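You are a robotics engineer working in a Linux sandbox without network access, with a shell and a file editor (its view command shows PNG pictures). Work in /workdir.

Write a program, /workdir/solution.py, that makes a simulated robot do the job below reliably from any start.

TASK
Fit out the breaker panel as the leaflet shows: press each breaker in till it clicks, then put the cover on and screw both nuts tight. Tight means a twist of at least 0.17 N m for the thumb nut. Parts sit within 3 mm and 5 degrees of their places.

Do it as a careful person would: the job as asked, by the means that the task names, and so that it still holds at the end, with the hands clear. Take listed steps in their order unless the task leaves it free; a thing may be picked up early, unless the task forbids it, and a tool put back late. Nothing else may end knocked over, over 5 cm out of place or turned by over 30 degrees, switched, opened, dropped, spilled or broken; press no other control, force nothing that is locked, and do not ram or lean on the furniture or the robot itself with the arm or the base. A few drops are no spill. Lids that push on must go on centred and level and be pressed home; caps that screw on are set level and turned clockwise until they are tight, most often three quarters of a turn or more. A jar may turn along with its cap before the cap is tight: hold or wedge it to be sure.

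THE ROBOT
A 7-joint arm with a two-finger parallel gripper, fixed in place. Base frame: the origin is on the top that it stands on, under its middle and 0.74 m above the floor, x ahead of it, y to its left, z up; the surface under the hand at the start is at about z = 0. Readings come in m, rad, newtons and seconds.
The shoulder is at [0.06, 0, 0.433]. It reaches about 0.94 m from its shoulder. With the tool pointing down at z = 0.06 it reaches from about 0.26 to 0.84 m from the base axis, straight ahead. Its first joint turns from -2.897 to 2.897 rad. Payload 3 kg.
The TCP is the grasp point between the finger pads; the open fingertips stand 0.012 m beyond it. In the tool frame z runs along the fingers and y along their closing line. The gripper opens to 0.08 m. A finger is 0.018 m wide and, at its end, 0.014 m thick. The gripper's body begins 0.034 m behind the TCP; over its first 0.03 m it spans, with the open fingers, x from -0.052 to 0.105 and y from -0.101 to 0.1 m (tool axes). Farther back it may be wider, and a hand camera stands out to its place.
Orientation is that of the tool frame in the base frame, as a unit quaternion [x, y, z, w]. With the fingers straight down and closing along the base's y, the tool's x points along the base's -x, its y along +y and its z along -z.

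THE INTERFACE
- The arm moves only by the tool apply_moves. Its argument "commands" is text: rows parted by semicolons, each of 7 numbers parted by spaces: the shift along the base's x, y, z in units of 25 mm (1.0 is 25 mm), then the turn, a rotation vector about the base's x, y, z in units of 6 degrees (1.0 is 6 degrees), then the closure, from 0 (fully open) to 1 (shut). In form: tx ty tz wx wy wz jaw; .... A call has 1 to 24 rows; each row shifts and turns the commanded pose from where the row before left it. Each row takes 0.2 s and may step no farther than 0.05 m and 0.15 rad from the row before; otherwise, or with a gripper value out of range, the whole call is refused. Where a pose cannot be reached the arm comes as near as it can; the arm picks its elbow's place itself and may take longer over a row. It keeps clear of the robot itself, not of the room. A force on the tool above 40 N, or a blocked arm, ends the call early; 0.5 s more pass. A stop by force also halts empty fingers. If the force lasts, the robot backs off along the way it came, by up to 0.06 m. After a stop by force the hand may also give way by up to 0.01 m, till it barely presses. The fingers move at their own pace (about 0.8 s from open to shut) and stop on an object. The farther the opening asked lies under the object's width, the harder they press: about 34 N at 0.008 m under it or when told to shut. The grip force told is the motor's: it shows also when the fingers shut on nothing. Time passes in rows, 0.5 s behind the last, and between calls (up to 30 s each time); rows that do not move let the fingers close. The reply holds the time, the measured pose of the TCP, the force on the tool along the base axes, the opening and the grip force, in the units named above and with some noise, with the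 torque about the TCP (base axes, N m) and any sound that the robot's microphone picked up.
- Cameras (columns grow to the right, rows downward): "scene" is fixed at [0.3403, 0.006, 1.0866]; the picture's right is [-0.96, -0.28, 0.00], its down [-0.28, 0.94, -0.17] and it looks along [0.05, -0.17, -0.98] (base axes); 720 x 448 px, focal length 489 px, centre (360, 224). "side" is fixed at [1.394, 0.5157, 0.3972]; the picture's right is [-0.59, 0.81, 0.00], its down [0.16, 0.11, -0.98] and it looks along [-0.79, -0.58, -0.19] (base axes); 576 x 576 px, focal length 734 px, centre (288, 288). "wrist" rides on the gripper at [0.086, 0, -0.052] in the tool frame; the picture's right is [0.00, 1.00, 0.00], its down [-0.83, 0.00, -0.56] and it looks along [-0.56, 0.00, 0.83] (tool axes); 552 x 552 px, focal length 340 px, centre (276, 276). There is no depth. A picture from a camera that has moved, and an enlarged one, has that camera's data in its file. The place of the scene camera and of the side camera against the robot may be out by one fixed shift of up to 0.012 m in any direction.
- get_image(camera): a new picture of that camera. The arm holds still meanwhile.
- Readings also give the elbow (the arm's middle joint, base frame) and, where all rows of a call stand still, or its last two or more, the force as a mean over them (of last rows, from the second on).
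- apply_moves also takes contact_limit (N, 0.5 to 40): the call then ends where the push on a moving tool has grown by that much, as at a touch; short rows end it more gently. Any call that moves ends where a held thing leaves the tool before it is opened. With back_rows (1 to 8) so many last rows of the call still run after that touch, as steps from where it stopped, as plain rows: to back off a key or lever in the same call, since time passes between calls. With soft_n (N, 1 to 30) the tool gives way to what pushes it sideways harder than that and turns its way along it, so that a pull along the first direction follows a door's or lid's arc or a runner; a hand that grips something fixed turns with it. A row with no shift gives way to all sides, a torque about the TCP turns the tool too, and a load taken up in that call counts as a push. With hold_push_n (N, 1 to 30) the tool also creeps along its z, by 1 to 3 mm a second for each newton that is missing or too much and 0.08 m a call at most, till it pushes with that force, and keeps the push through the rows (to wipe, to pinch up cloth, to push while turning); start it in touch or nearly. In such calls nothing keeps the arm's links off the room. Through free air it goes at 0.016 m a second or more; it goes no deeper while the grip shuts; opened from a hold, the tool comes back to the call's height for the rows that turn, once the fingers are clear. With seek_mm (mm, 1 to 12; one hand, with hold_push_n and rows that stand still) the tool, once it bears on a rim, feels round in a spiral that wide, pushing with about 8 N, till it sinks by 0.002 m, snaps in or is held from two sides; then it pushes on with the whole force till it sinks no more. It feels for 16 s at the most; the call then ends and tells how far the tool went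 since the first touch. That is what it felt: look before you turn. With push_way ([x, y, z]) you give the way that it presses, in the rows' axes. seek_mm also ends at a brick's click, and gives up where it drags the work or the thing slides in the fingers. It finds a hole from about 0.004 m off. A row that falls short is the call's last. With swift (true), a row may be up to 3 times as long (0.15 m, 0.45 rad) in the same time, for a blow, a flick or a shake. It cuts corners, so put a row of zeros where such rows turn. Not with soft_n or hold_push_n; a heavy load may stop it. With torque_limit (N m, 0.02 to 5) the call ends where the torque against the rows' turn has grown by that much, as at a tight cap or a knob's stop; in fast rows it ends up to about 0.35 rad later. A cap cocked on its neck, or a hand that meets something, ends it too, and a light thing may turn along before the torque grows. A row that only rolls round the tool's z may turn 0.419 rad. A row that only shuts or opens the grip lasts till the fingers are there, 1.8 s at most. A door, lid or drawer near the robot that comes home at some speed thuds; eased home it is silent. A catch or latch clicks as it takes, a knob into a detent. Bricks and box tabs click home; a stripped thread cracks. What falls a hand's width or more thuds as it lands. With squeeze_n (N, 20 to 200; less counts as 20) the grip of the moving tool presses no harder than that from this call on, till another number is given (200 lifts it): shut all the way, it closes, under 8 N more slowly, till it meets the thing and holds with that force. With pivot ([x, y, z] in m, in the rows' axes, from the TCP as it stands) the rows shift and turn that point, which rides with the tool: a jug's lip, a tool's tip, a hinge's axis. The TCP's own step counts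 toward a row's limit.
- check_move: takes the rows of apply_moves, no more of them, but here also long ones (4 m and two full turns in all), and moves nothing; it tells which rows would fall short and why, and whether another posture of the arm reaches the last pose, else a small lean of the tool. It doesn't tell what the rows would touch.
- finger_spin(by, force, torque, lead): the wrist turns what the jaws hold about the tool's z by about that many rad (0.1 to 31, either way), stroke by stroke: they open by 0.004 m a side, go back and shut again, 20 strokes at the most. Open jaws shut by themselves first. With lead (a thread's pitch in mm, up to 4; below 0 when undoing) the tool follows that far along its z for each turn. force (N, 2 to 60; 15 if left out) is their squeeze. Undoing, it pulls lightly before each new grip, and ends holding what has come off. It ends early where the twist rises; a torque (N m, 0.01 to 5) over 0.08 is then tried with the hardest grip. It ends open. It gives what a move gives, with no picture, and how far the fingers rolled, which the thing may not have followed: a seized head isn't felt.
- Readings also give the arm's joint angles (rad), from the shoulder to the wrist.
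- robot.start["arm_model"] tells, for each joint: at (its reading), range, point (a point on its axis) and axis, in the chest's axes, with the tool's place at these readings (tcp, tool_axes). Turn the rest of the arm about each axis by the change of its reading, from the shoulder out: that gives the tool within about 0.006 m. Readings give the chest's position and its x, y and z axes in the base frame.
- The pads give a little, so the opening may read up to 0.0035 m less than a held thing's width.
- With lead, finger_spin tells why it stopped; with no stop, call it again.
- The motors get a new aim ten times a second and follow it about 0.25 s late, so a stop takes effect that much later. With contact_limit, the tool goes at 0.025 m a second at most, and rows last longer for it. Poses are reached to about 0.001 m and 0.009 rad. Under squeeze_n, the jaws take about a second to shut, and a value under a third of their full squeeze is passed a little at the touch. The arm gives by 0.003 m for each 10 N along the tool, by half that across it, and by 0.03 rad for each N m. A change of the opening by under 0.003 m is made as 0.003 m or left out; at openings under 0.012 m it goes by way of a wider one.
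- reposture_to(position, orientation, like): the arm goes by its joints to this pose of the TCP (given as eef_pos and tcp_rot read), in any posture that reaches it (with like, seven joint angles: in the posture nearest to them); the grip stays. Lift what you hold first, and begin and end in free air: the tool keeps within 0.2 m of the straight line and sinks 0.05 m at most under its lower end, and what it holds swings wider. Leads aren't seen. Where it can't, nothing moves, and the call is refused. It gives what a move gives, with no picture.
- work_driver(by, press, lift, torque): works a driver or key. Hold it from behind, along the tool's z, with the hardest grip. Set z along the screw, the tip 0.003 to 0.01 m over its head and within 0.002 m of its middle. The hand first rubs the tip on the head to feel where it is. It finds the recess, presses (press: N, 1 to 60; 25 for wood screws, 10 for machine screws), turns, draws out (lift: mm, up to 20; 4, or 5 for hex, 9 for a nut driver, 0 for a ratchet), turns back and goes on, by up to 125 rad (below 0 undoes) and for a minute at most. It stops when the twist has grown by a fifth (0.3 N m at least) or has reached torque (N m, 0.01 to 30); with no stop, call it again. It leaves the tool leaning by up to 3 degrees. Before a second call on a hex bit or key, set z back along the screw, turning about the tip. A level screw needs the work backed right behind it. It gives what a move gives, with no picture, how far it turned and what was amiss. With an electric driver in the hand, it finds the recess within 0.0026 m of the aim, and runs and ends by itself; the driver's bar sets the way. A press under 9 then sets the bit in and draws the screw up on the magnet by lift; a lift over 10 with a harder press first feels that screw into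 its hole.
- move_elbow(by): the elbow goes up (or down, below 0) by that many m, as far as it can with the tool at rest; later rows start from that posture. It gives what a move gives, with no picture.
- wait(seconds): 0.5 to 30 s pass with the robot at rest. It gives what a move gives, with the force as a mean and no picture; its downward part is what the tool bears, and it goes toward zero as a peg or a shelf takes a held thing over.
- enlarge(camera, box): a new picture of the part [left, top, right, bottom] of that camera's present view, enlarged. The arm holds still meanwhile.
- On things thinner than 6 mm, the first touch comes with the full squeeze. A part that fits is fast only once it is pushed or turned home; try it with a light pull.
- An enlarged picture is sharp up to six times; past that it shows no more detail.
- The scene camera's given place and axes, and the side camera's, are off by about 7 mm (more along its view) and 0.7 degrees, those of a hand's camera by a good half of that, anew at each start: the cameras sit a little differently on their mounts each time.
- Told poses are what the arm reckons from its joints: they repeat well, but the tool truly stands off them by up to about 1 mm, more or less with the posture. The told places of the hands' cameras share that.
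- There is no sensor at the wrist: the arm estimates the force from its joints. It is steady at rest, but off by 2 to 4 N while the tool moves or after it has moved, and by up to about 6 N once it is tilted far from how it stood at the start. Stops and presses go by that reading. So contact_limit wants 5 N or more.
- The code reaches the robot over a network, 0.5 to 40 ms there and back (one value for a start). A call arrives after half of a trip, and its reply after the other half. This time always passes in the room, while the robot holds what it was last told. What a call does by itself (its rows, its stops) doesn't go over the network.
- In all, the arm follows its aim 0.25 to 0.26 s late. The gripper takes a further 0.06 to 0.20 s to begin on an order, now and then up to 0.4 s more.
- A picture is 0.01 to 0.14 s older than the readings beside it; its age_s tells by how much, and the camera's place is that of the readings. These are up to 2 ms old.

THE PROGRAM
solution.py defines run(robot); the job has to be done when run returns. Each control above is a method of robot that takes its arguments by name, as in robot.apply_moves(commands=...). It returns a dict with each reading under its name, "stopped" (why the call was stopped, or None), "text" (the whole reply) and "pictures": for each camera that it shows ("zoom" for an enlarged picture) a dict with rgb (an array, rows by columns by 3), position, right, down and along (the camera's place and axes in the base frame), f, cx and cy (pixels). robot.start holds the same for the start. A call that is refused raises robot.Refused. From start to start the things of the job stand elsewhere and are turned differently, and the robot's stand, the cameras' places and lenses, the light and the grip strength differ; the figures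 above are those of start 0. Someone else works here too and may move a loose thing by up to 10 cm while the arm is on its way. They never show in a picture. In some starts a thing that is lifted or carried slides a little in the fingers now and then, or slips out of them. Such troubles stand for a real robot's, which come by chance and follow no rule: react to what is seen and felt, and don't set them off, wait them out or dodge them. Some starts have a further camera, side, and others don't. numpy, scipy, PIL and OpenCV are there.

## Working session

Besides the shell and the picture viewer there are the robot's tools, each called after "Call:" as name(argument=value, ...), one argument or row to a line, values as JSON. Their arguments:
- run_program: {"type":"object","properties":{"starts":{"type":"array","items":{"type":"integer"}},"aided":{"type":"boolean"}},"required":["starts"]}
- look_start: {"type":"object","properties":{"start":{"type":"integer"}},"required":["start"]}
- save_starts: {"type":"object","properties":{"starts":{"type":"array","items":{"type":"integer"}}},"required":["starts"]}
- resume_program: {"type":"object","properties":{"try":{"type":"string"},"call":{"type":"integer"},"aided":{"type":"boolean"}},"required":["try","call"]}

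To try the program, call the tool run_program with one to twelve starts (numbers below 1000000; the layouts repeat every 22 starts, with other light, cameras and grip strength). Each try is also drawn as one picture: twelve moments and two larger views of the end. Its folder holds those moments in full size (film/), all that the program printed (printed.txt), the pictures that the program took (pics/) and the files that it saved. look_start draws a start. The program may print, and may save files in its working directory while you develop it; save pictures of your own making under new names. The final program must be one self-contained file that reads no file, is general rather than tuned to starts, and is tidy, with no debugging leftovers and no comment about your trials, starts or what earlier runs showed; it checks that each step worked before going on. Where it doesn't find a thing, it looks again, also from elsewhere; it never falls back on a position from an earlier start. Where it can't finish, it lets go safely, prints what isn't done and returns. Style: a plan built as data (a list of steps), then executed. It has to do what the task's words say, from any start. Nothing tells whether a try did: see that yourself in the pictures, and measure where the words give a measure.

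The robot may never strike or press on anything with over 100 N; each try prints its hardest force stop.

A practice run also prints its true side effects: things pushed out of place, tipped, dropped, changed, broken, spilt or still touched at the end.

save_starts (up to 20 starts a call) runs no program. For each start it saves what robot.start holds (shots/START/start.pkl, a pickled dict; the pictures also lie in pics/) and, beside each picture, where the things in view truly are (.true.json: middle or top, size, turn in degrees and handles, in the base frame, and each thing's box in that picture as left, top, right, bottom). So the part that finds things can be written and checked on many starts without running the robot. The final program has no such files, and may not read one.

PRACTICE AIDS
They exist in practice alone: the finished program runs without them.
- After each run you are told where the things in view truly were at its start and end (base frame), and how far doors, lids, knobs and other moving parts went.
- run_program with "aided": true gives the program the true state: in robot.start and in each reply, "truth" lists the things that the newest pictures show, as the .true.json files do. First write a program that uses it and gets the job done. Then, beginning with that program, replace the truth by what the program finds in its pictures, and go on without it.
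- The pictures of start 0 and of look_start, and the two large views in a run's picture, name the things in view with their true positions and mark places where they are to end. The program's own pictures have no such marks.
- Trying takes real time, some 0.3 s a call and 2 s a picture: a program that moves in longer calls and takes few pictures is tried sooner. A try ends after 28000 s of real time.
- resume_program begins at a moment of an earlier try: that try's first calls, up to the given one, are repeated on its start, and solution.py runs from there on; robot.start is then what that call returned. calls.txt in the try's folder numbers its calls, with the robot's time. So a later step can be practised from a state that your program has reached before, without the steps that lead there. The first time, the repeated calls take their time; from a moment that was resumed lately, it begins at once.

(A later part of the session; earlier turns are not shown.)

```bash
cd /workdir; wc -l src/*.py dev/*.py; cat src/a_head.py src/b_shapes.py src/c_vision.py
```

```text
    98 src/a_head.py
   136 src/b_shapes.py
   213 src/c_vision.py
    89 src/d_find.py
   165 src/e_arm.py
   159 src/f_hand.py
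    61 src/g_grips.py
   135 src/h_parts.py
   157 src/j_bench.py
   124 src/k_survey.py
   129 src/l_plan.py
   106 src/m_carry.py
   100 src/n_fit.py
   112 src/z_run.py
  1778 dev/_all.py
    10 dev/build.py
    11 dev/e1.py
    25 dev/e2.py
    22 dev/e3.py
    17 dev/e4.py
    16 dev/e5.py
    14 dev/e6.py
    18 dev/e7.py
    59 dev/edge0.py
    61 dev/exlib.py
    43 dev/exp2.py
    54 dev/fitgeo.py
    18 dev/fitgeo2.py
    52 dev/fitgeo3.py
    34 dev/lib.py
    10 dev/mont.py
    38 dev/rec.py
    19 dev/resume.py
    19 dev/sumlog.py
     8 dev/t.py
    15 dev/t_arm.py
    15 dev/t_cal.py
    25 dev/t_det.py
    24 dev/t_leaf.py
    12 dev/t_panel.py
    20 dev/t_ped.py
    22 dev/t_plan.py
    12 dev/t_things.py
    75 dev/tri.py
    41 dev/x_common.py
  4371 total
"""Fit out the breaker panel: press in six breakers, put the cover on, tighten two thumb nuts.

Lengths are metres and poses are 4 x 4 matrices. The wrist camera is calibrated on the panel,
every part is located by fitting an edge model of it to pictures, and every hand pose is checked
against a box model of the table top and a model of the arm before the arm goes there.
"""
from copy import copy
from dataclasses import dataclass
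from functools import cache
from itertools import product

import cv2
import numpy as np
from scipy.sparse.csgraph import dijkstra
from scipy.spatial import Delaunay
from scipy.spatial.transform import Rotation

MM = 0.001
DEG = np.pi / 180
X, Y, Z = np.eye(3)


class Trouble(Exception):
    """A step did not work."""


class Dropped(Trouble):
    """The held part has left the fingers."""


# ---------------------------------------------------------------- poses

def unit(v):
    return np.asarray(v, float) / np.linalg.norm(v)


def frame(position=(0, 0, 0), axes=None):
    pose = np.eye(4)
    pose[:3, 3] = position
    if axes is not None:
        pose[:3, :3] = axes
    return pose


def shift(x=0.0, y=0.0, z=0.0):
    return frame((x, y, z))


def turn(axis, angle):
    return frame(axes=Rotation.from_rotvec(np.asarray(axis, float) * angle).as_matrix())


def twist(six):
    """The pose made of a shift and a rotation vector."""
    return frame(six[:3], cv2.Rodrigues(np.asarray(six[3:], float))[0])


def flat(x, y, yaw, z=0.0):
    return shift(x, y, z) @ turn(Z, yaw)


def inverse(pose):
    return frame(-pose[:3, :3].T @ pose[:3, 3], pose[:3, :3].T)


def carry(pose, points):
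    return np.asarray(points, float) @ pose[:3, :3].T + pose[:3, 3]


def rotation_vector(axes):
    return Rotation.from_matrix(axes).as_rotvec()


def apart(a, b):
    """Distance and angle between two poses."""
    cosine = (np.trace(a[:3, :3].T @ b[:3, :3]) - 1) / 2
    return np.linalg.norm(a[:3, 3] - b[:3, 3]), np.arccos(np.clip(cosine, -1, 1))


def near(a, b, distance, angle):
    off, askew = apart(a, b)
    return off <= distance and askew <= angle


def between(a, b, share):
    swing = rotation_vector(b[:3, :3] @ a[:3, :3].T) * share
    return frame(a[:3, 3] + share * (b[:3, 3] - a[:3, 3]),
                 Rotation.from_rotvec(swing).as_matrix() @ a[:3, :3])


def heading(v):
    return np.arctan2(v[1], v[0])


def levelled(pose, z=0.0):
    return flat(*pose[:2, 3], heading(pose[:3, 0]), z)


# ---------------------------------------------------------------- the kit (figures in mm)

def box(x0, x1, y0, y1, z0, z1):
    return np.array([[x0, y0, z0], [x1, y1, z1]]) * MM


def corners(solid):
    return np.array(list(product(*np.transpose(solid))))


def line(a, b):
    return [np.array([a, b]) * MM]


def outline(points):
    points = np.array(points) * MM
    return list(np.stack([points, np.roll(points, -1, 0)], 1))


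def rectangle(x0, x1, y0, y1, z):
    return outline([(x0, y0, z), (x1, y0, z), (x1, y1, z), (x0, y1, z)])


def ring(centre, radius, u=X, v=Y, sides=12):
    angles = np.arange(sides)[:, None] * 2 * np.pi / sides
    radius *= 1 + (np.pi / sides) ** 2 / 3
    return outline(np.array(centre) + radius * (np.cos(angles) * u + np.sin(angles) * v))


def uprights(xs, ys, z0, z1):
    return [line((x, y, z0), (x, y, z1))[0] for x in xs for y in ys]


@dataclass
class Shape:
    edges: list                                  # what shows in a picture
    solids: list                                 # what hides edges
    hull: list                                   # what the hand keeps clear of
    rounded: int = 0                             # so many of the first edges are not sharp

    @property
    def middle(self):
        return (np.min(self.hull, (0, 1)) + np.max(self.hull, (0, 1))) / 2


PITCH = 25.4 * MM
TRAY_Z = 13.2 * MM
RIM_Z = 66.3 * MM
STUD_Z = 79.5 * MM
STUDS = {"front": (-80, -61), "back": (50, 61)}
SHOULDER_Z = 52 * MM
BREAKER_HEIGHT = 74 * MM
RIVETS = ((28, 22), (27, 44), (-12, 44), (-28, 20))
PLATE = 2 * MM
COVER_REST = box(-118, 118, -55, 55, -18, 0)
COVER_REST_Z = 18 * MM
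HANDLE_Y = -52 * MM
NUT_RADIUS = 12.1 * MM
NUT_HEIGHT = 14 * MM
NUT_GRIP = 15.5 * MM     # the TCP over the foot of a nut that is turned


def panel_shape():
    edges = (rectangle(-119, 119, -78, 78, 66.3) + rectangle(-116, 116, -75, 75, 66.3)
             + rectangle(-119, 119, -78, 78, 0) + rectangle(-100.2, 100.2, 17.8, 32.2, 13.4)
             + rectangle(-39.8, 89.8, -65.9, -57.1, 17) + rectangle(-101.7, 101.7, 45.7, 62.1, 3.6))
    solids = [box(-119, 119, -78, -75, 0, 66.3), box(-119, 119, 75, 78, 0, 66.3),
              box(-119, -116, -78, 78, 0, 66.3), box(116, 119, -78, 78, 0, 66.3),
              box(-119, 119, -78, 78, -5, 3.6), box(-39.8, 89.8, -65.9, -57.1, 0, 17)]
    solids += [box(-108, 108, -43, -38.5, 0, 20), box(-108, 108, 38.5, 43, 0, 20),
               box(-108, -102, -43, 43, 0, 20), box(102, 108, -43, 43, 0, 20)]
    hull = solids[:4] + [box(-119, 119, -78, 78, 0, 23), box(-141, 141, -12, 12, 0, 8)]
    for x in (np.arange(8) - 3.5) * PITCH / MM:
        solids.append(box(x - 1.3, x + 1.3, 17, 33, 0, 23))
    for x, y in STUDS.values():
        inner, outer = np.sign(y) * 52, np.sign(y) * 75
        edges += rectangle(x - 11, x + 11, inner, outer, 66.3) + ring((x, y, 79.5), 2)
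        fittings = [box(x - 11, x + 11, *sorted((inner, outer)), 64, 66.3),
                    box(x - 2.7, x + 2.7, y - 2.7, y + 2.7, 60, 79.3)]
        solids += fittings
        hull += fittings
    return Shape(edges, solids, hull)


def breaker_shape(poles):
    """Origin under the middle, x across, y towards the bus bar, z towards the toggle."""
    half = poles * 12.7 - 0.45
    toggle = poles * 12.7 - 8.7
    solids = [box(-half, half, -38, 38, 0, 52), box(-half, half, -22, 22, 52, 64.7),
              box(-toggle, toggle, -3, 5, 64.7, 74)]
    side = half - 0.15
    rounded = (rectangle(-side, side, -37.8, 37.8, 51.8) + rectangle(-side, side, -37.8, 37.8, 1.6)
               + uprights((-side, side), (-37.8, 37.8), 3, 52)
               + rectangle(-side, side, -21.9, 21.9, 64.5) + uprights((-side, side), (-21.9, 21.9), 52, 64))
    sharp = [line((-half, y, 52), (half, y, 52))[0] for y in (-22, 22)]
    for x, (y, z) in product((-half - 0.1, half + 0.1), RIVETS):
        sharp += ring((x, y, z), 2.15, Y, Z)
    return Shape(rounded + sharp, solids, solids, len(rounded))


def cover_shape():
    edges = (rectangle(-120.9, 120.9, -79.9, 79.9, 2) + rectangle(-103, 103, -23.7, 23.7, 2)
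             + rectangle(-101.2, 101.2, 26.6, 39.7, 2) + rectangle(45, 105.2, -68.9, -40.8, 2)
             + rectangle(-19.6, 19.6, -57.7, -46.3, 23.4) + uprights((-19.6, 19.6), (-57.7, -46.3), 4, 22))
    for x, y in STUDS.values():
        edges += ring((x, y, 2), 3.6)
    solids = [box(-121, 121, -80, -23.7, 0, 2), box(-121, 121, 23.7, 80, 0, 2),
              box(-121, -103, -80, 80, 0, 2), box(103, 121, -80, 80, 0, 2), box(-20, 20, -58, -46, 0, 24)]
    return Shape(edges, solids, [box(-121, 121, -80, 80, 0, 2), solids[-1]])


def nut_shape():
    edges = ring((0, 0, 14), 12, sides=24) + ring((0, 0, 14), 3.3) + ring((0, 0, 4), 12, sides=24)
    solids = [box(-x, x, -y, y, 4, 14) for x, y in ((11.7, 3.2), (10.5, 6), (8.6, 8.6), (6, 10.5), (3.2, 11.7))]
    return Shape(edges, solids, [box(-12.5, 12.5, -12.5, 12.5, 0, 14)])


def leaflet_shape():
    """The printed face, x across it and y up it from the middle of its foot."""
    edges = rectangle(-210, 210, 0, 303, 0) + rectangle(-202, 202, 7, 273, 0) + line((-202, 140, 0), (202, 140, 0))
    for x in (-101, 0, 101):
        edges += line((x, 7, 0), (x, 273, 0))
    return Shape(edges, [box(-210, 210, 0, 303, -3, 0)], [box(-214, 214, -4, 307, -150, 4)])


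LEAFLET = leaflet_shape()
LEAFLET_LEAN = turn(X, 60 * DEG)
PANEL = panel_shape()
COVER = cover_shape()
NUT = nut_shape()
POLES = {"red": 2, "yellow": 2, "green": 1, "blue": 1}
BREAKERS = {colour: breaker_shape(poles) for colour, poles in POLES.items()}
SHAPES = {**BREAKERS, "cover": COVER, "nut": NUT}
KIT = {"red": 1, "yellow": 1, "green": 2, "blue": 2, "cover": 1, "nut": 2}


# ---------------------------------------------------------------- pictures and edge fitting

def hidden(points, eye, solids):
    """Which points lie behind one of the boxes, seen from the eye."""
    solids = np.asarray(solids) + [[0.3 * MM], [-0.3 * MM]]
    way = eye - points
    way[np.abs(way) < 1e-9] = 1e-9
    enter, leave = 0.0, 1.0
    for k in range(3):
        low, high = ((solids[:, side, k, None] - points[:, k]) / way[:, k] for side in (0, 1))
        enter, leave = np.maximum(enter, np.minimum(low, high)), np.minimum(leave, np.maximum(low, high))
    return (enter < leave).any(0)


def ramp(value, low, high):
    return np.clip((value - low) / (high - low), 0, 1)


class View:
    """A picture, its camera, and the things that block its sight as (pose, boxes)."""

    def __init__(self, picture):
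        self.rgb = np.asarray(picture["rgb"])
        self.size = np.array(self.rgb.shape[1::-1])
        self.focal = float(picture["f"])
        self.centre = np.array([picture["cx"], picture["cy"]], float)
        axes = np.array([picture["right"], picture["down"], picture["along"]]).T
        self.told = frame(picture["position"], Rotation.from_matrix(axes).as_matrix())
        self.pose = self.told
        self.blinds = []
        smooth = cv2.GaussianBlur(self.rgb.astype(np.float32), (0, 0), 0.7)
        self.tone = np.sqrt(smooth + 8)
        red, green, blue = np.log(smooth + 12).transpose(2, 0, 1)
        # Lightness, red against blue, and green against both: a colour cast only shifts these.
        self.tint = np.dstack([(red + green + blue) / 3, red - blue, 2 * green - red - blue])

    @property
    def eye(self):
        return self.pose[:3, 3]

    def within(self, pose):
        """The same view, told in the frame of a pose."""
        moved = copy(self)
        moved.pose = inverse(pose) @ self.pose
        moved.blinds = [(inverse(pose) @ place, solids) for place, solids in self.blinds]
        return moved

    def project(self, points):
        local = carry(inverse(self.pose), points)
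        return self.centre + self.focal * local[..., :2] / np.maximum(local[..., 2:], 1e-4)

    def on_level(self, pixels, z):
        pixels = np.asarray(pixels, float)
        rays = np.concatenate([(pixels - self.centre) / self.focal, np.ones(pixels.shape[:-1] + (1,))], -1)
        rays = rays @ self.pose[:3, :3].T
        return self.eye + rays * (z - self.eye[2]) / np.minimum(rays[..., 2:], -1e-3)

    def scale(self, point):
        """Pixels to the metre at that point."""
        return self.focal / max((point - self.eye) @ self.pose[:3, 2], 0.02)

    def shows(self, points, blinds=(), border=2):
        pixels = self.project(points)
        seen = ((pixels > border) & (pixels < self.size - border)).all(-1)
        for pose, solids in [*self.blinds, *blinds]:
            back = inverse(pose)
            seen &= ~hidden(carry(back, points), carry(back, self.eye), solids)
        return seen

    def read(self, image, pixels, smoothing=cv2.INTER_LINEAR):
        grid = np.clip(np.asarray(pixels) - 0.5, -10, 10000).astype(np.float32)
        grid = grid if grid.ndim == 3 else grid[:, None]
        values = cv2.remap(image, grid[..., 0], grid[..., 1], smoothing, borderMode=cv2.BORDER_REPLICATE)
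        return values if np.ndim(pixels) == 3 else values[:, 0]


def match_edges(view, shape, pose, reach, blinds):
    """Points on the model's visible edges with the picture's edge that lies within reach of each."""
    edges = carry(pose, shape.edges)
    ends = view.project(edges)
    counts = np.clip(np.linalg.norm(ends[:, 1] - ends[:, 0], axis=1) / 4, 1, 70).astype(int)
    which = np.repeat(np.arange(len(edges)), counts)
    share = np.concatenate([(np.arange(n) + 0.5) / n for n in counts])[:, None]
    span = edges[which, 1] - edges[which, 0]
    points = edges[which, 0] + share * span
    seen = view.shows(points, [(pose, shape.solids), *blinds], reach + 2)
    points, span, rounded = points[seen], span[seen], which[seen] < shape.rounded
    if len(points) < 8:
        return None
    pixels = view.project(points)
    along = view.project(points + 1e-3 * span) - pixels
    along /= np.linalg.norm(along, axis=1, keepdims=True) + 1e-12
    across = along[:, ::-1] * [-1, 1]
    steps = np.arange(-reach - 1, reach + 1.01, 0.5)
    track = pixels[:, None] + steps[:, None] * across[:, None]
    profile = sum(view.read(view.tone, track + side * along[:, None], cv2.INTER_CUBIC) for side in (-1.3, 0, 1.3))
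    slope = np.linalg.norm(profile[:, 2:] - profile[:, :-2], axis=2) / 3
    inner, steps = slope[:, 1:-1], steps[2:-2]
    merit = np.sqrt(inner) * np.exp(-(steps / reach) ** 2) * (inner >= slope[:, :-2]) * (inner > slope[:, 2:])
    best, rows = merit.argmax(1), np.arange(len(points))
    before, peak, after = slope[rows, best], slope[rows, best + 1], slope[rows, best + 2]
    aside = steps[best] + np.clip(0.25 * (before - after) / np.minimum(before - 2 * peak + after, -1e-6), -0.5, 0.5)
    weight = ramp(peak, 0.1, 0.45) * (merit.max(1) > 0)
    model, eye = carry(inverse(pose), points), carry(inverse(pose), view.eye)
    # Where a rounded edge is not an outline, its place in the picture depends on the light.
    trust = np.where(rounded & hidden(model + 0.03 * (model - eye), eye, shape.solids), 0.1, 1)
    return model, pixels + aside[:, None] * across, across, weight, trust


def edge_errors(view, pose, matches):
    """Misses in pixels, and how they change as the thing or the camera shifts and turns."""
    model, found, across = matches[:3]
    points = carry(pose, model)
    local = carry(inverse(view.pose), points)
    flat_on = local[:, :2] / local[:, 2:]
    miss = ((view.centre + view.focal * flat_on - found) * across).sum(1)
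    pull = np.column_stack([across, -(across * flat_on).sum(1)]) * view.focal / local[:, 2:]
    in_base = pull @ view.pose[:3, :3].T
    return (miss, np.hstack([in_base, np.cross(points - pose[:3, 3], in_base)]),
            -np.hstack([pull, np.cross(local, pull)]))


def nudged(pose, six):
    """The pose shifted and turned about its own origin, along the base's axes."""
    return frame(pose[:3, 3] + six[:3], twist(six)[:3, :3] @ pose[:3, :3])


def offset(pose, goal):
    """The shift and turn that nudge a pose onto the goal."""
    return np.r_[goal[:3, 3] - pose[:3, 3], rotation_vector(goal[:3, :3] @ pose[:3, :3].T)]


@dataclass
class Fit:
    pose: np.ndarray
    support: float = 0.0     # share of the visible model edges that the picture confirms
    points: int = 0


def leeway(slide, spin, rise=0.3 * MM, tilt=0.2 * DEG):
    return np.array([slide, slide, rise, tilt, tilt, spin])


def fit(views, shape, start, slack, blinds=(), reach=4 * MM, first=None):
    """Move a model onto the edges in the pictures; slack is how far the start may be off."""
    change, result = np.zeros(6) if first is None else offset(start, first), Fit(start)
    for share in (1, 0.7, 0.45, 0.3, 0.2, 0.1, 0):
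        pose = nudged(start, change)
        reaches = [np.clip(round(share * reach * v.scale(pose[:3, 3])), 2, 30) for v in views]
        found = [(v, r, match_edges(v, shape, pose, r, blinds)) for v, r in zip(views, reaches)]
        found = [entry for entry in found if entry[2]]
        if not found:
            return Fit(start)
        for _ in range(3):
            normal, pull, hits = np.diag(4 / slack ** 2), 4 * change / slack ** 2, []
            for view, pixels, matches in found:
                miss, by_pose, _ = edge_errors(view, nudged(start, change), matches)
                weight = matches[3] * matches[4] / (1 + (miss / (0.3 * pixels)) ** 2)
                normal = normal + by_pose.T @ (by_pose * weight[:, None])
                pull = pull + by_pose.T @ (weight * miss)
                hits.append(matches[3] * (np.abs(miss) < max(0.9, 0.4 * MM * view.scale(pose[:3, 3]))))
            change = change - np.linalg.solve(normal, pull)
        hits = np.concatenate(hits)
        result = Fit(nudged(start, change), hits.mean(), len(hits))
    return result


def best_fit(fits):
    return max(fits, key=lambda result: result.support * min(result.points, 100), default=Fit(np.eye(4)))


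def search(views, shape, start, slack, blinds=(), hops=(9, 6, 3)):
    """Like fit, with fresh tries round the best one, since edges lie side by side."""
    best = fit(views, shape, start, slack, blinds, hops[0] * MM)
    for hop in np.array(hops) * MM:
        ways = [way * side for way in best.pose[:3, :3].T for side in (-1, 1) if np.abs(way) @ slack[:3] > hop / 2]
        if best.support < 0.9:
            best = best_fit([best, *(fit(views, shape, start, slack, blinds, 0.7 * hop, shift(*hop * way) @ best.pose)
                                     for way in ways)])
    return best


def calibrate(views, panel):
    """The wrist camera's place on its mount and the panel's pose, from views of the panel; and how many agree."""
    stiffness = 4 / np.r_[leeway(0.05, 0.2, 1.5 * MM, 0.2 * DEG), [6 * MM] * 2, 12 * MM, [0.6 * DEG] * 3,
                          np.tile([0.1 * MM] * 3 + [0.02 * DEG] * 3, len(views))] ** 2
    state, fits = np.zeros(len(stiffness)), [Fit(panel)] * len(views)
    matches = [None] * len(views)
    for _ in range(2):
        for k, view in enumerate(views):
            view.pose = view.told @ twist(state[6:12])
            if fits[k].support < 0.82:
                again = search([view], PANEL, nudged(panel, state[:6]), leeway(0.03, 0.1, 0.012, 1 * DEG))
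                if again.support > fits[k].support and again.points > 150:
                    fits[k], matches[k] = again, match_edges(view, PANEL, again.pose, 2, ())
        good = [k for k, each in enumerate(fits) if each.support > max(0.6, 0.87 * best_fit(fits).support)]
        for spread in (30, 10, 3, 1, 0.5, 0.5, 0.5):
            normal, pull = np.diag(stiffness), stiffness * state
            for k in good:
                own = slice(12 + 6 * k, 18 + 6 * k)
                views[k].pose = views[k].told @ twist(state[6:12] + state[own])
                miss, by_pose, by_camera = edge_errors(views[k], nudged(panel, state[:6]), matches[k])
                slopes = np.zeros((len(miss), len(state)))
                slopes[:, :6], slopes[:, 6:12], slopes[:, own] = by_pose, by_camera, by_camera
                weight = matches[k][3] / (1 + (miss / spread) ** 2)
                normal += slopes.T @ (slopes * weight[:, None])
                pull += slopes.T @ (weight * miss)
            state -= np.linalg.solve(normal, pull)
    for view in views:
        view.pose = view.told @ twist(state[6:12])
    return twist(state[6:12]), nudged(panel, state[:6]), len(good)
```

```bash
cd /workdir; cat src/d_find.py src/e_arm.py
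```

```text
# ---------------------------------------------------------------- finding things

LIGHT, WARM, GREEN = range(3)


def likely_places(view, z, centre, size, merit, count):
    """The best poses on a level for a pattern; merit(patch) scores it from the mean tints of rectangles."""
    step = 4 * MM
    ticks = np.arange(-size / 2, size / 2, step)
    grid = np.dstack([*np.meshgrid(ticks, ticks), np.zeros((len(ticks),) * 2)])
    found = []
    for yaw in np.arange(0, 360, 4) * DEG:
        level = flat(centre[0], centre[1], yaw, z)
        pixels = view.project(carry(level, grid))
        plan = view.read(view.tint, pixels)

        def patch(x0, x1, y0, y1):
            mean = cv2.blur(plan, (int((x1 - x0) * MM / step) | 1, int((y1 - y0) * MM / step) | 1))
            return np.roll(mean, (-round((y0 + y1) / 2 * MM / step), -round((x0 + x1) / 2 * MM / step)), (0, 1))

        score = np.where(((pixels > 0) & (pixels < view.size)).all(-1), merit(patch), -9)
        for _ in range(2):
            row, column = np.unravel_index(score.argmax(), score.shape)
            found.append((score[row, column], level @ shift(ticks[column], ticks[row], -z)))
            score[max(row - 10, 0):row + 10, max(column - 10, 0):column + 10] = -9
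    places = []
    for _, pose in sorted(found, key=lambda entry: -entry[0]):
        if len(places) < count and not any(near(pose, other, 15 * MM, 15 * DEG) for other in places):
            places.append(pose)
    return places


def panel_merit(patch):
    """A copper strip on a dark tray."""
    scores = []
    for x0, x1 in ((-98, -32), (-32, 32), (32, 98)):
        strip, tray, rail = patch(x0, x1, 20, 30), patch(x0, x1, -16, 12), patch(x0, x1, 37, 43)
        scores.append(np.minimum(strip[..., WARM] - np.maximum(tray[..., WARM], rail[..., WARM]), 0.6)
                      + 0.3 * np.clip(strip[..., LIGHT] - tray[..., LIGHT], -1, 0.5)
                      + 0.3 * np.clip(patch(x0, x1, -70, -46)[..., LIGHT] - tray[..., LIGHT], -1, 0.3))
    ends = np.maximum(patch(-118, -106, 20, 30)[..., WARM], patch(106, 118, 20, 30)[..., WARM])
    return np.mean(scores, 0) + 0.5 * np.min(scores, 0) + 0.3 * np.minimum(patch(-98, 98, 20, 30)[..., WARM] - ends, 0.5)


def cover_merit(patch):
    """A grey plate with a yellow sticker, a black handle and a white strip."""
    plate = (patch(-110, -30, -72, -32) + patch(-110, 110, 46, 74)) / 2
    sticker, handle, strip = patch(50, 100, -65, -45), patch(-16, 16, -57, -47), patch(-98, 98, 29, 37)
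    return (np.minimum(sticker[..., GREEN] - plate[..., GREEN], 0.7)
            + 0.5 * np.minimum(sticker[..., WARM] - plate[..., WARM], 1)
            + np.minimum(plate[..., LIGHT] - handle[..., LIGHT], 0.5)
            + 1.5 * np.minimum(strip[..., LIGHT] - plate[..., LIGHT], 0.3)
            - np.abs(strip[..., WARM] - plate[..., WARM]) / 2)


def find_panel(view):
    centre = view.on_level(view.centre, 0)
    places = likely_places(view, TRAY_Z, centre, 1.5, panel_merit, 5)
    return best_fit(fit([view], PANEL, place @ shift(x), leeway(0.03, 0.1, 8 * MM, 0.7 * DEG), reach=7 * MM)
                    for place in places for x in (-8 * MM, 0, 8 * MM))


def find_cover(view, around, blinds):
    places = likely_places(view, COVER_REST_Z + PLATE, around, 0.9, cover_merit, 4)
    slack = leeway(0.03, 0.1, 3 * MM, 1 * DEG)
    rough = best_fit(fit([view], COVER, place @ shift(z=COVER_REST_Z), slack, blinds, 8 * MM) for place in places)
    return search([view], COVER, rough.pose, slack, blinds, (14, 7, 3)) if rough.support > 0.4 else rough


def find_leaflet(views, panel):
    """The leaflet behind the panel, by its eight dark drawings on light paper."""
    middles = np.array([(x, y, 0) for x in (-152, -51, 51, 152) for y in (58, 196)]) * MM
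    drawings = middles[:, None] + np.array([(-22, 0, 0), (0, 0, 0), (22, 0, 0), (0, -14, 0), (0, 14, 0)]) * MM
    paper = middles[:, None] + np.array([(-25, -44, 0), (20, -44, 0), (-20, 45, 0), (-46, -30, 0), (46, 30, 0)]) * MM
    poses = np.array([panel @ flat(x, y, yaw) @ LEAFLET_LEAN for x, y, yaw in product(
        np.arange(-0.24, 0.24, 0.012), np.arange(0.09, 0.3, 0.008), np.arange(-24, 25, 3) * DEG)])
    spots = np.einsum("nij,kj->nki", poses[:, :3, :3], np.r_[paper, drawings].reshape(-1, 3)) + poses[:, None, :3, 3]
    score = np.zeros(len(poses))
    for view in views:
        pixels = view.project(spots)
        light = view.read(cv2.GaussianBlur(view.tint[..., LIGHT], (0, 0), 2), pixels).reshape(len(poses), 2, 8, -1).mean(3)
        inside = ((pixels > 0) & (pixels < view.size)).reshape(len(poses), 2, 8, -1).all((1, 3))
        score += (np.clip(light[:, 0] - light[:, 1], -0.4, 0.4) * inside).sum(1)
    slack, blinds = leeway(0.03, 0.1, 3 * MM), [(panel, PANEL.solids[:5])]
    rough = best_fit(fit(views, LEAFLET, poses[k], slack, blinds, 8 * MM) for k in np.argsort(-score)[:6])
    rough = search(views, LEAFLET, rough.pose, slack, blinds, (14, 7))
    return best_fit(search(views, LEAFLET, rough.pose @ shift(x), slack, blinds, (7,)) for x in (-0.101, 0, 0.101))


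# ---------------------------------------------------------------- clearances and the arm's geometry

FAR = 40 * MM            # clearances are not told apart beyond this
FULL_GAP = 80 * MM
TIP = 12 * MM            # the fingertips beyond the TCP
CAMERA = shift(0.0864, 0, -0.052) @ turn(Y, -34.22 * DEG) @ turn(Z, np.pi / 2)
DOWN = turn(Y, np.pi)    # fingers straight down, the camera on the base's -x side
PALM = [box(-21, 21, -102, 102, -70, -35), box(-25, 25, -104, 106, -135, -70), box(-46, 46, -46, 46, -170, -100),
        box(-45, 45, -92, 0, -150, -105), box(-53, -29, -18, 18, -84, -45), box(74, 108, -16, 16, -86, -48),
        box(25, 80, -10, 10, -102, -72)]
FIXTURES = [box(-1500, 1500, -1500, 1500, -100, 0), box(-1500, 1500, -1500, 1500, 930, 1000),     # table, cameras
            box(-210, 152, -122, 236, 0, 103), box(-100, 138, -100, 100, 100, 245),                # pedestal, foot
            box(-15, 135, -75, 75, 245, 500), box(-205, -125, 155, 235, 100, 1000)]                # column, pole


def fingers(gap, widest=None):
    """The two fingers at this gap, or all that they sweep between it and the widest."""
    inner, outer = gap / MM / 2, (widest or gap) / MM / 2
    return [box(-half, half, *sorted((side * (inner + near_side), side * (outer + far_side))), z0, z1)
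            for side in (-1, 1) for half, near_side, far_side, z0, z1 in
            ((9, 0, 14.5, -7, 9), (6.5, 0, 14.5, 9, TIP / MM), (10.5, 8, 26, -35, -7))]


def spread(solids):
    """Boxes as poses of their middles and half sizes."""
    solids = np.asarray(solids)
    poses = np.tile(np.eye(4), (len(solids), 1, 1))
    poses[:, :3, 3] = solids.mean(1)
    return poses, (solids[:, 1] - solids[:, 0]) / 2


class Obstacles:
    """Boxes in the room, given as (pose, boxes)."""

    def __init__(self, things):
        self.poses = np.concatenate([pose @ spread(solids)[0] for pose, solids in things])
        self.half = np.concatenate([spread(solids)[1] for _, solids in things])

    def distances(self, points):
        local = np.einsum("nki,kij->nkj", points[:, None] - self.poses[:, :3, 3], self.poses[:, :3, :3])
        return np.linalg.norm(np.maximum(np.abs(local) - self.half, 0), axis=2)

    def clearance(self, poses, solids, grip=np.eye(4)):
        """For each pose, how far at least the boxes that ride on it stay from the obstacles."""
        poses = np.reshape(poses, (-1, 4, 4))
        if len(poses) > 400:
            return np.concatenate([self.clearance(poses[k:k + 400], solids, grip) for k in range(0, len(poses), 400)])
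        own, half = spread(solids)
        riding = (poses[:, None] @ (grip @ own)).reshape(-1, 4, 4)
        half = np.tile(half, (len(poses), 1))
        mine, theirs = np.nonzero(self.distances(riding[:, :3, 3]) < np.linalg.norm(half, axis=1)[:, None] + FAR)
        a, b, back = half[mine], self.half[theirs], riding[mine, :3, :3].transpose(0, 2, 1)
        axes = back @ self.poses[theirs, :3, :3]
        gone = np.einsum("nij,nj->ni", back, self.poses[theirs, :3, 3] - riding[mine, :3, 3])
        size = np.abs(axes)
        gaps = [np.abs(gone) - a - np.einsum("nij,nj->ni", size, b),
                np.abs(np.einsum("nij,ni->nj", axes, gone)) - b - np.einsum("nij,ni->nj", size, a)]
        for i, j, k in ((0, 1, 2), (1, 2, 0), (2, 0, 1)):
            reach = (a[:, [j]] * size[:, k] + a[:, [k]] * size[:, j]
                     + np.roll(b, -1, 1) * np.roll(size[:, i], -2, 1) + np.roll(b, -2, 1) * np.roll(size[:, i], -1, 1))
            gap = np.abs(gone[:, [k]] * axes[:, j] - gone[:, [j]] * axes[:, k]) - reach
            length = np.sqrt(np.maximum(1 - axes[:, i] ** 2, 1e-9))
            gaps.append(np.where(length > 0.01, gap / length, -1))
        result = np.full(len(poses), FAR)
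        np.minimum.at(result, mine // len(own), np.hstack(gaps).max(1))
        return result


class Arm:
    """Forward and inverse kinematics, for many postures at a time."""

    def __init__(self, start):
        model = start["arm_model"]
        chest = frame(start["chest position"], np.transpose(start["chest axes"]))
        self.rest = np.array(model["at"])
        self.low, self.high = np.transpose(model["range"]) + [[0.1], [-0.1]]
        self.low[3] = 0.62      # short of the outstretched elbow
        self.points = carry(chest, model["point"])
        self.axes = np.array([unit(chest[:3, :3] @ axis) for axis in model["axis"]])
        self.tool = chest @ frame(model["tcp"], Rotation.from_matrix(np.transpose(model["tool_axes"])).as_matrix())
        elbow, wrist, flange = self.points[[3, 4, 6]]
        hinge, forearm, side, spindle = self.axes[3:]
        head = flange + (wrist - flange) @ spindle * spindle
        balls = [(3, elbow + k * hinge, 0.07) for k in (-0.05, 0.05)]
        balls += [(4, wrist - k * forearm, 0.065) for k in (0.36, 0.29, 0.22)]
        balls += [(4, wrist - k * forearm + 0.07 * side, 0.058) for k in (0.15, 0.08, 0)]
        balls += [(5, wrist, 0.06), (5, (wrist + head) / 2, 0.058)]
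        balls += [(5, head + k * spindle, 0.052) for k in (-0.04, 0.03)]
        self.ball_links, self.ball_centres, self.ball_radii = map(np.array, zip(*balls))

    def links(self, joints):
        changes = np.reshape(joints, (-1, 7)) - self.rest
        turns = Rotation.from_rotvec((changes[..., None] * self.axes).reshape(-1, 3)).as_matrix().reshape(-1, 7, 3, 3)
        links = np.tile(np.eye(4), (len(changes), 7, 1, 1))
        links[..., :3, :3] = turns
        links[..., :3, 3] = self.points - np.einsum("nkij,kj->nki", turns, self.points)
        for k in range(1, 7):
            links[:, k] = links[:, k - 1] @ links[:, k]
        return links

    def tools(self, joints):
        return self.links(joints)[:, 6] @ self.tool

    def clearance(self, joints, obstacles):
        links = self.links(joints)[:, self.ball_links]
        centres = np.einsum("nkij,kj->nki", links[..., :3, :3], self.ball_centres) + links[..., :3, 3]
        gaps = obstacles.distances(centres.reshape(-1, 3)).min(1).reshape(len(links), -1) - self.ball_radii
        return gaps.min(1)

    def strain(self, joints):
        """How awkward postures are: near a stop, or with the elbow swung out."""
        room = np.minimum(joints - self.low, self.high - joints)
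        return (np.maximum(1 - room / 0.35, 0) ** 2).sum(-1) + 0.6 * joints[..., 2] ** 2

    def solve(self, goals, seeds, steps=60, relax=1.0):
        """Postures for the goals, and whether each is reached; relax draws them to easy ones."""
        joints = np.array(seeds, float).reshape(-1, 7)
        goals = np.reshape(goals, (-1, 4, 4))
        for step in range(steps + 1):
            links = self.links(joints)
            tools = links[:, 6] @ self.tool
            swing = rotation_vector(goals[:, :3, :3] @ tools[:, :3, :3].transpose(0, 2, 1))
            error = np.hstack([goals[:, :3, 3] - tools[:, :3, 3], 0.25 * swing])
            if step == steps:
                return joints, np.linalg.norm(error, axis=1) < 0.5 * MM
            axes = np.einsum("nkij,kj->nki", links[..., :3, :3], self.axes)
            points = np.einsum("nkij,kj->nki", links[..., :3, :3], self.points) + links[..., :3, 3]
            slopes = np.dstack([np.cross(axes, tools[:, None, :3, 3] - points), 0.25 * axes])
            wish = 0.3 * (np.maximum(self.low + 0.35 - joints, 0) - np.maximum(joints - self.high + 0.35, 0))
            wish[:, 2] -= 0.1 * joints[:, 2]
            wish *= relax * (step < steps - 12)
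            free = np.ones_like(joints)
            for _ in range(2):
                moving = slopes * free[..., None]
                rest = error - np.einsum("nki,nk->ni", moving, wish)
                square = moving.transpose(0, 2, 1) @ moving + 1e-4 * np.eye(6)
                change = free * wish + (moving @ np.linalg.solve(square, rest[..., None]))[..., 0]
                free *= ~((joints <= self.low) & (change < 0) | (joints >= self.high) & (change > 0))
            change /= np.maximum(np.abs(change).max(1, keepdims=True) / 0.35, 1)
            joints = np.clip(joints + change, self.low, self.high)

    def postures(self, goals, obstacles, room=15 * MM, onward=()):
        """The easiest clear posture for each goal and its strain, which is infinite where there is none.

        Each of the onward lists holds poses that must lie a small move of the joints away.
        """
        goals = np.reshape(goals, (-1, 4, 4))
        seeds = np.array([(-0.2 * roll, 0.3, 0, 2.2, roll, bend, spin) for spin in (-2.3, 0.7)
                          for roll, bend in ((0, 0.4), (-1.4, 0.9), (1.4, 0.9), (-2.6, 0.3), (2.6, 0.3))])
        count, seeds = len(seeds), np.tile(seeds, (len(goals), 1, 1))
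        wrists = goals[:, :3, 3] - 0.2 * goals[:, :3, 2] - self.points[0]
        seeds[..., 0] += np.arctan2(wrists[:, 1], wrists[:, 0])[:, None]
        joints, reached = self.solve(np.repeat(goals, count, 0), seeds, 50)
        strain = np.where(reached & (self.clearance(joints, obstacles) > room), self.strain(joints), np.inf)
        for poses in onward:
            some = np.flatnonzero(np.isfinite(strain))
            if len(some):
                ends, reached = self.solve(np.asarray(poses)[some // count], joints[some], 14, 0)
                change = np.abs(ends - joints[some]).max(1)
                reached &= (change < 0.8) & (self.clearance(ends, obstacles) > room)
                strain[some] += np.where(reached, 3 * np.maximum(change - 0.3, 0), np.inf)
        strain = strain.reshape(-1, count)
        return joints.reshape(-1, count, 7)[np.arange(len(goals)), strain.argmin(1)], strain.min(1)
```

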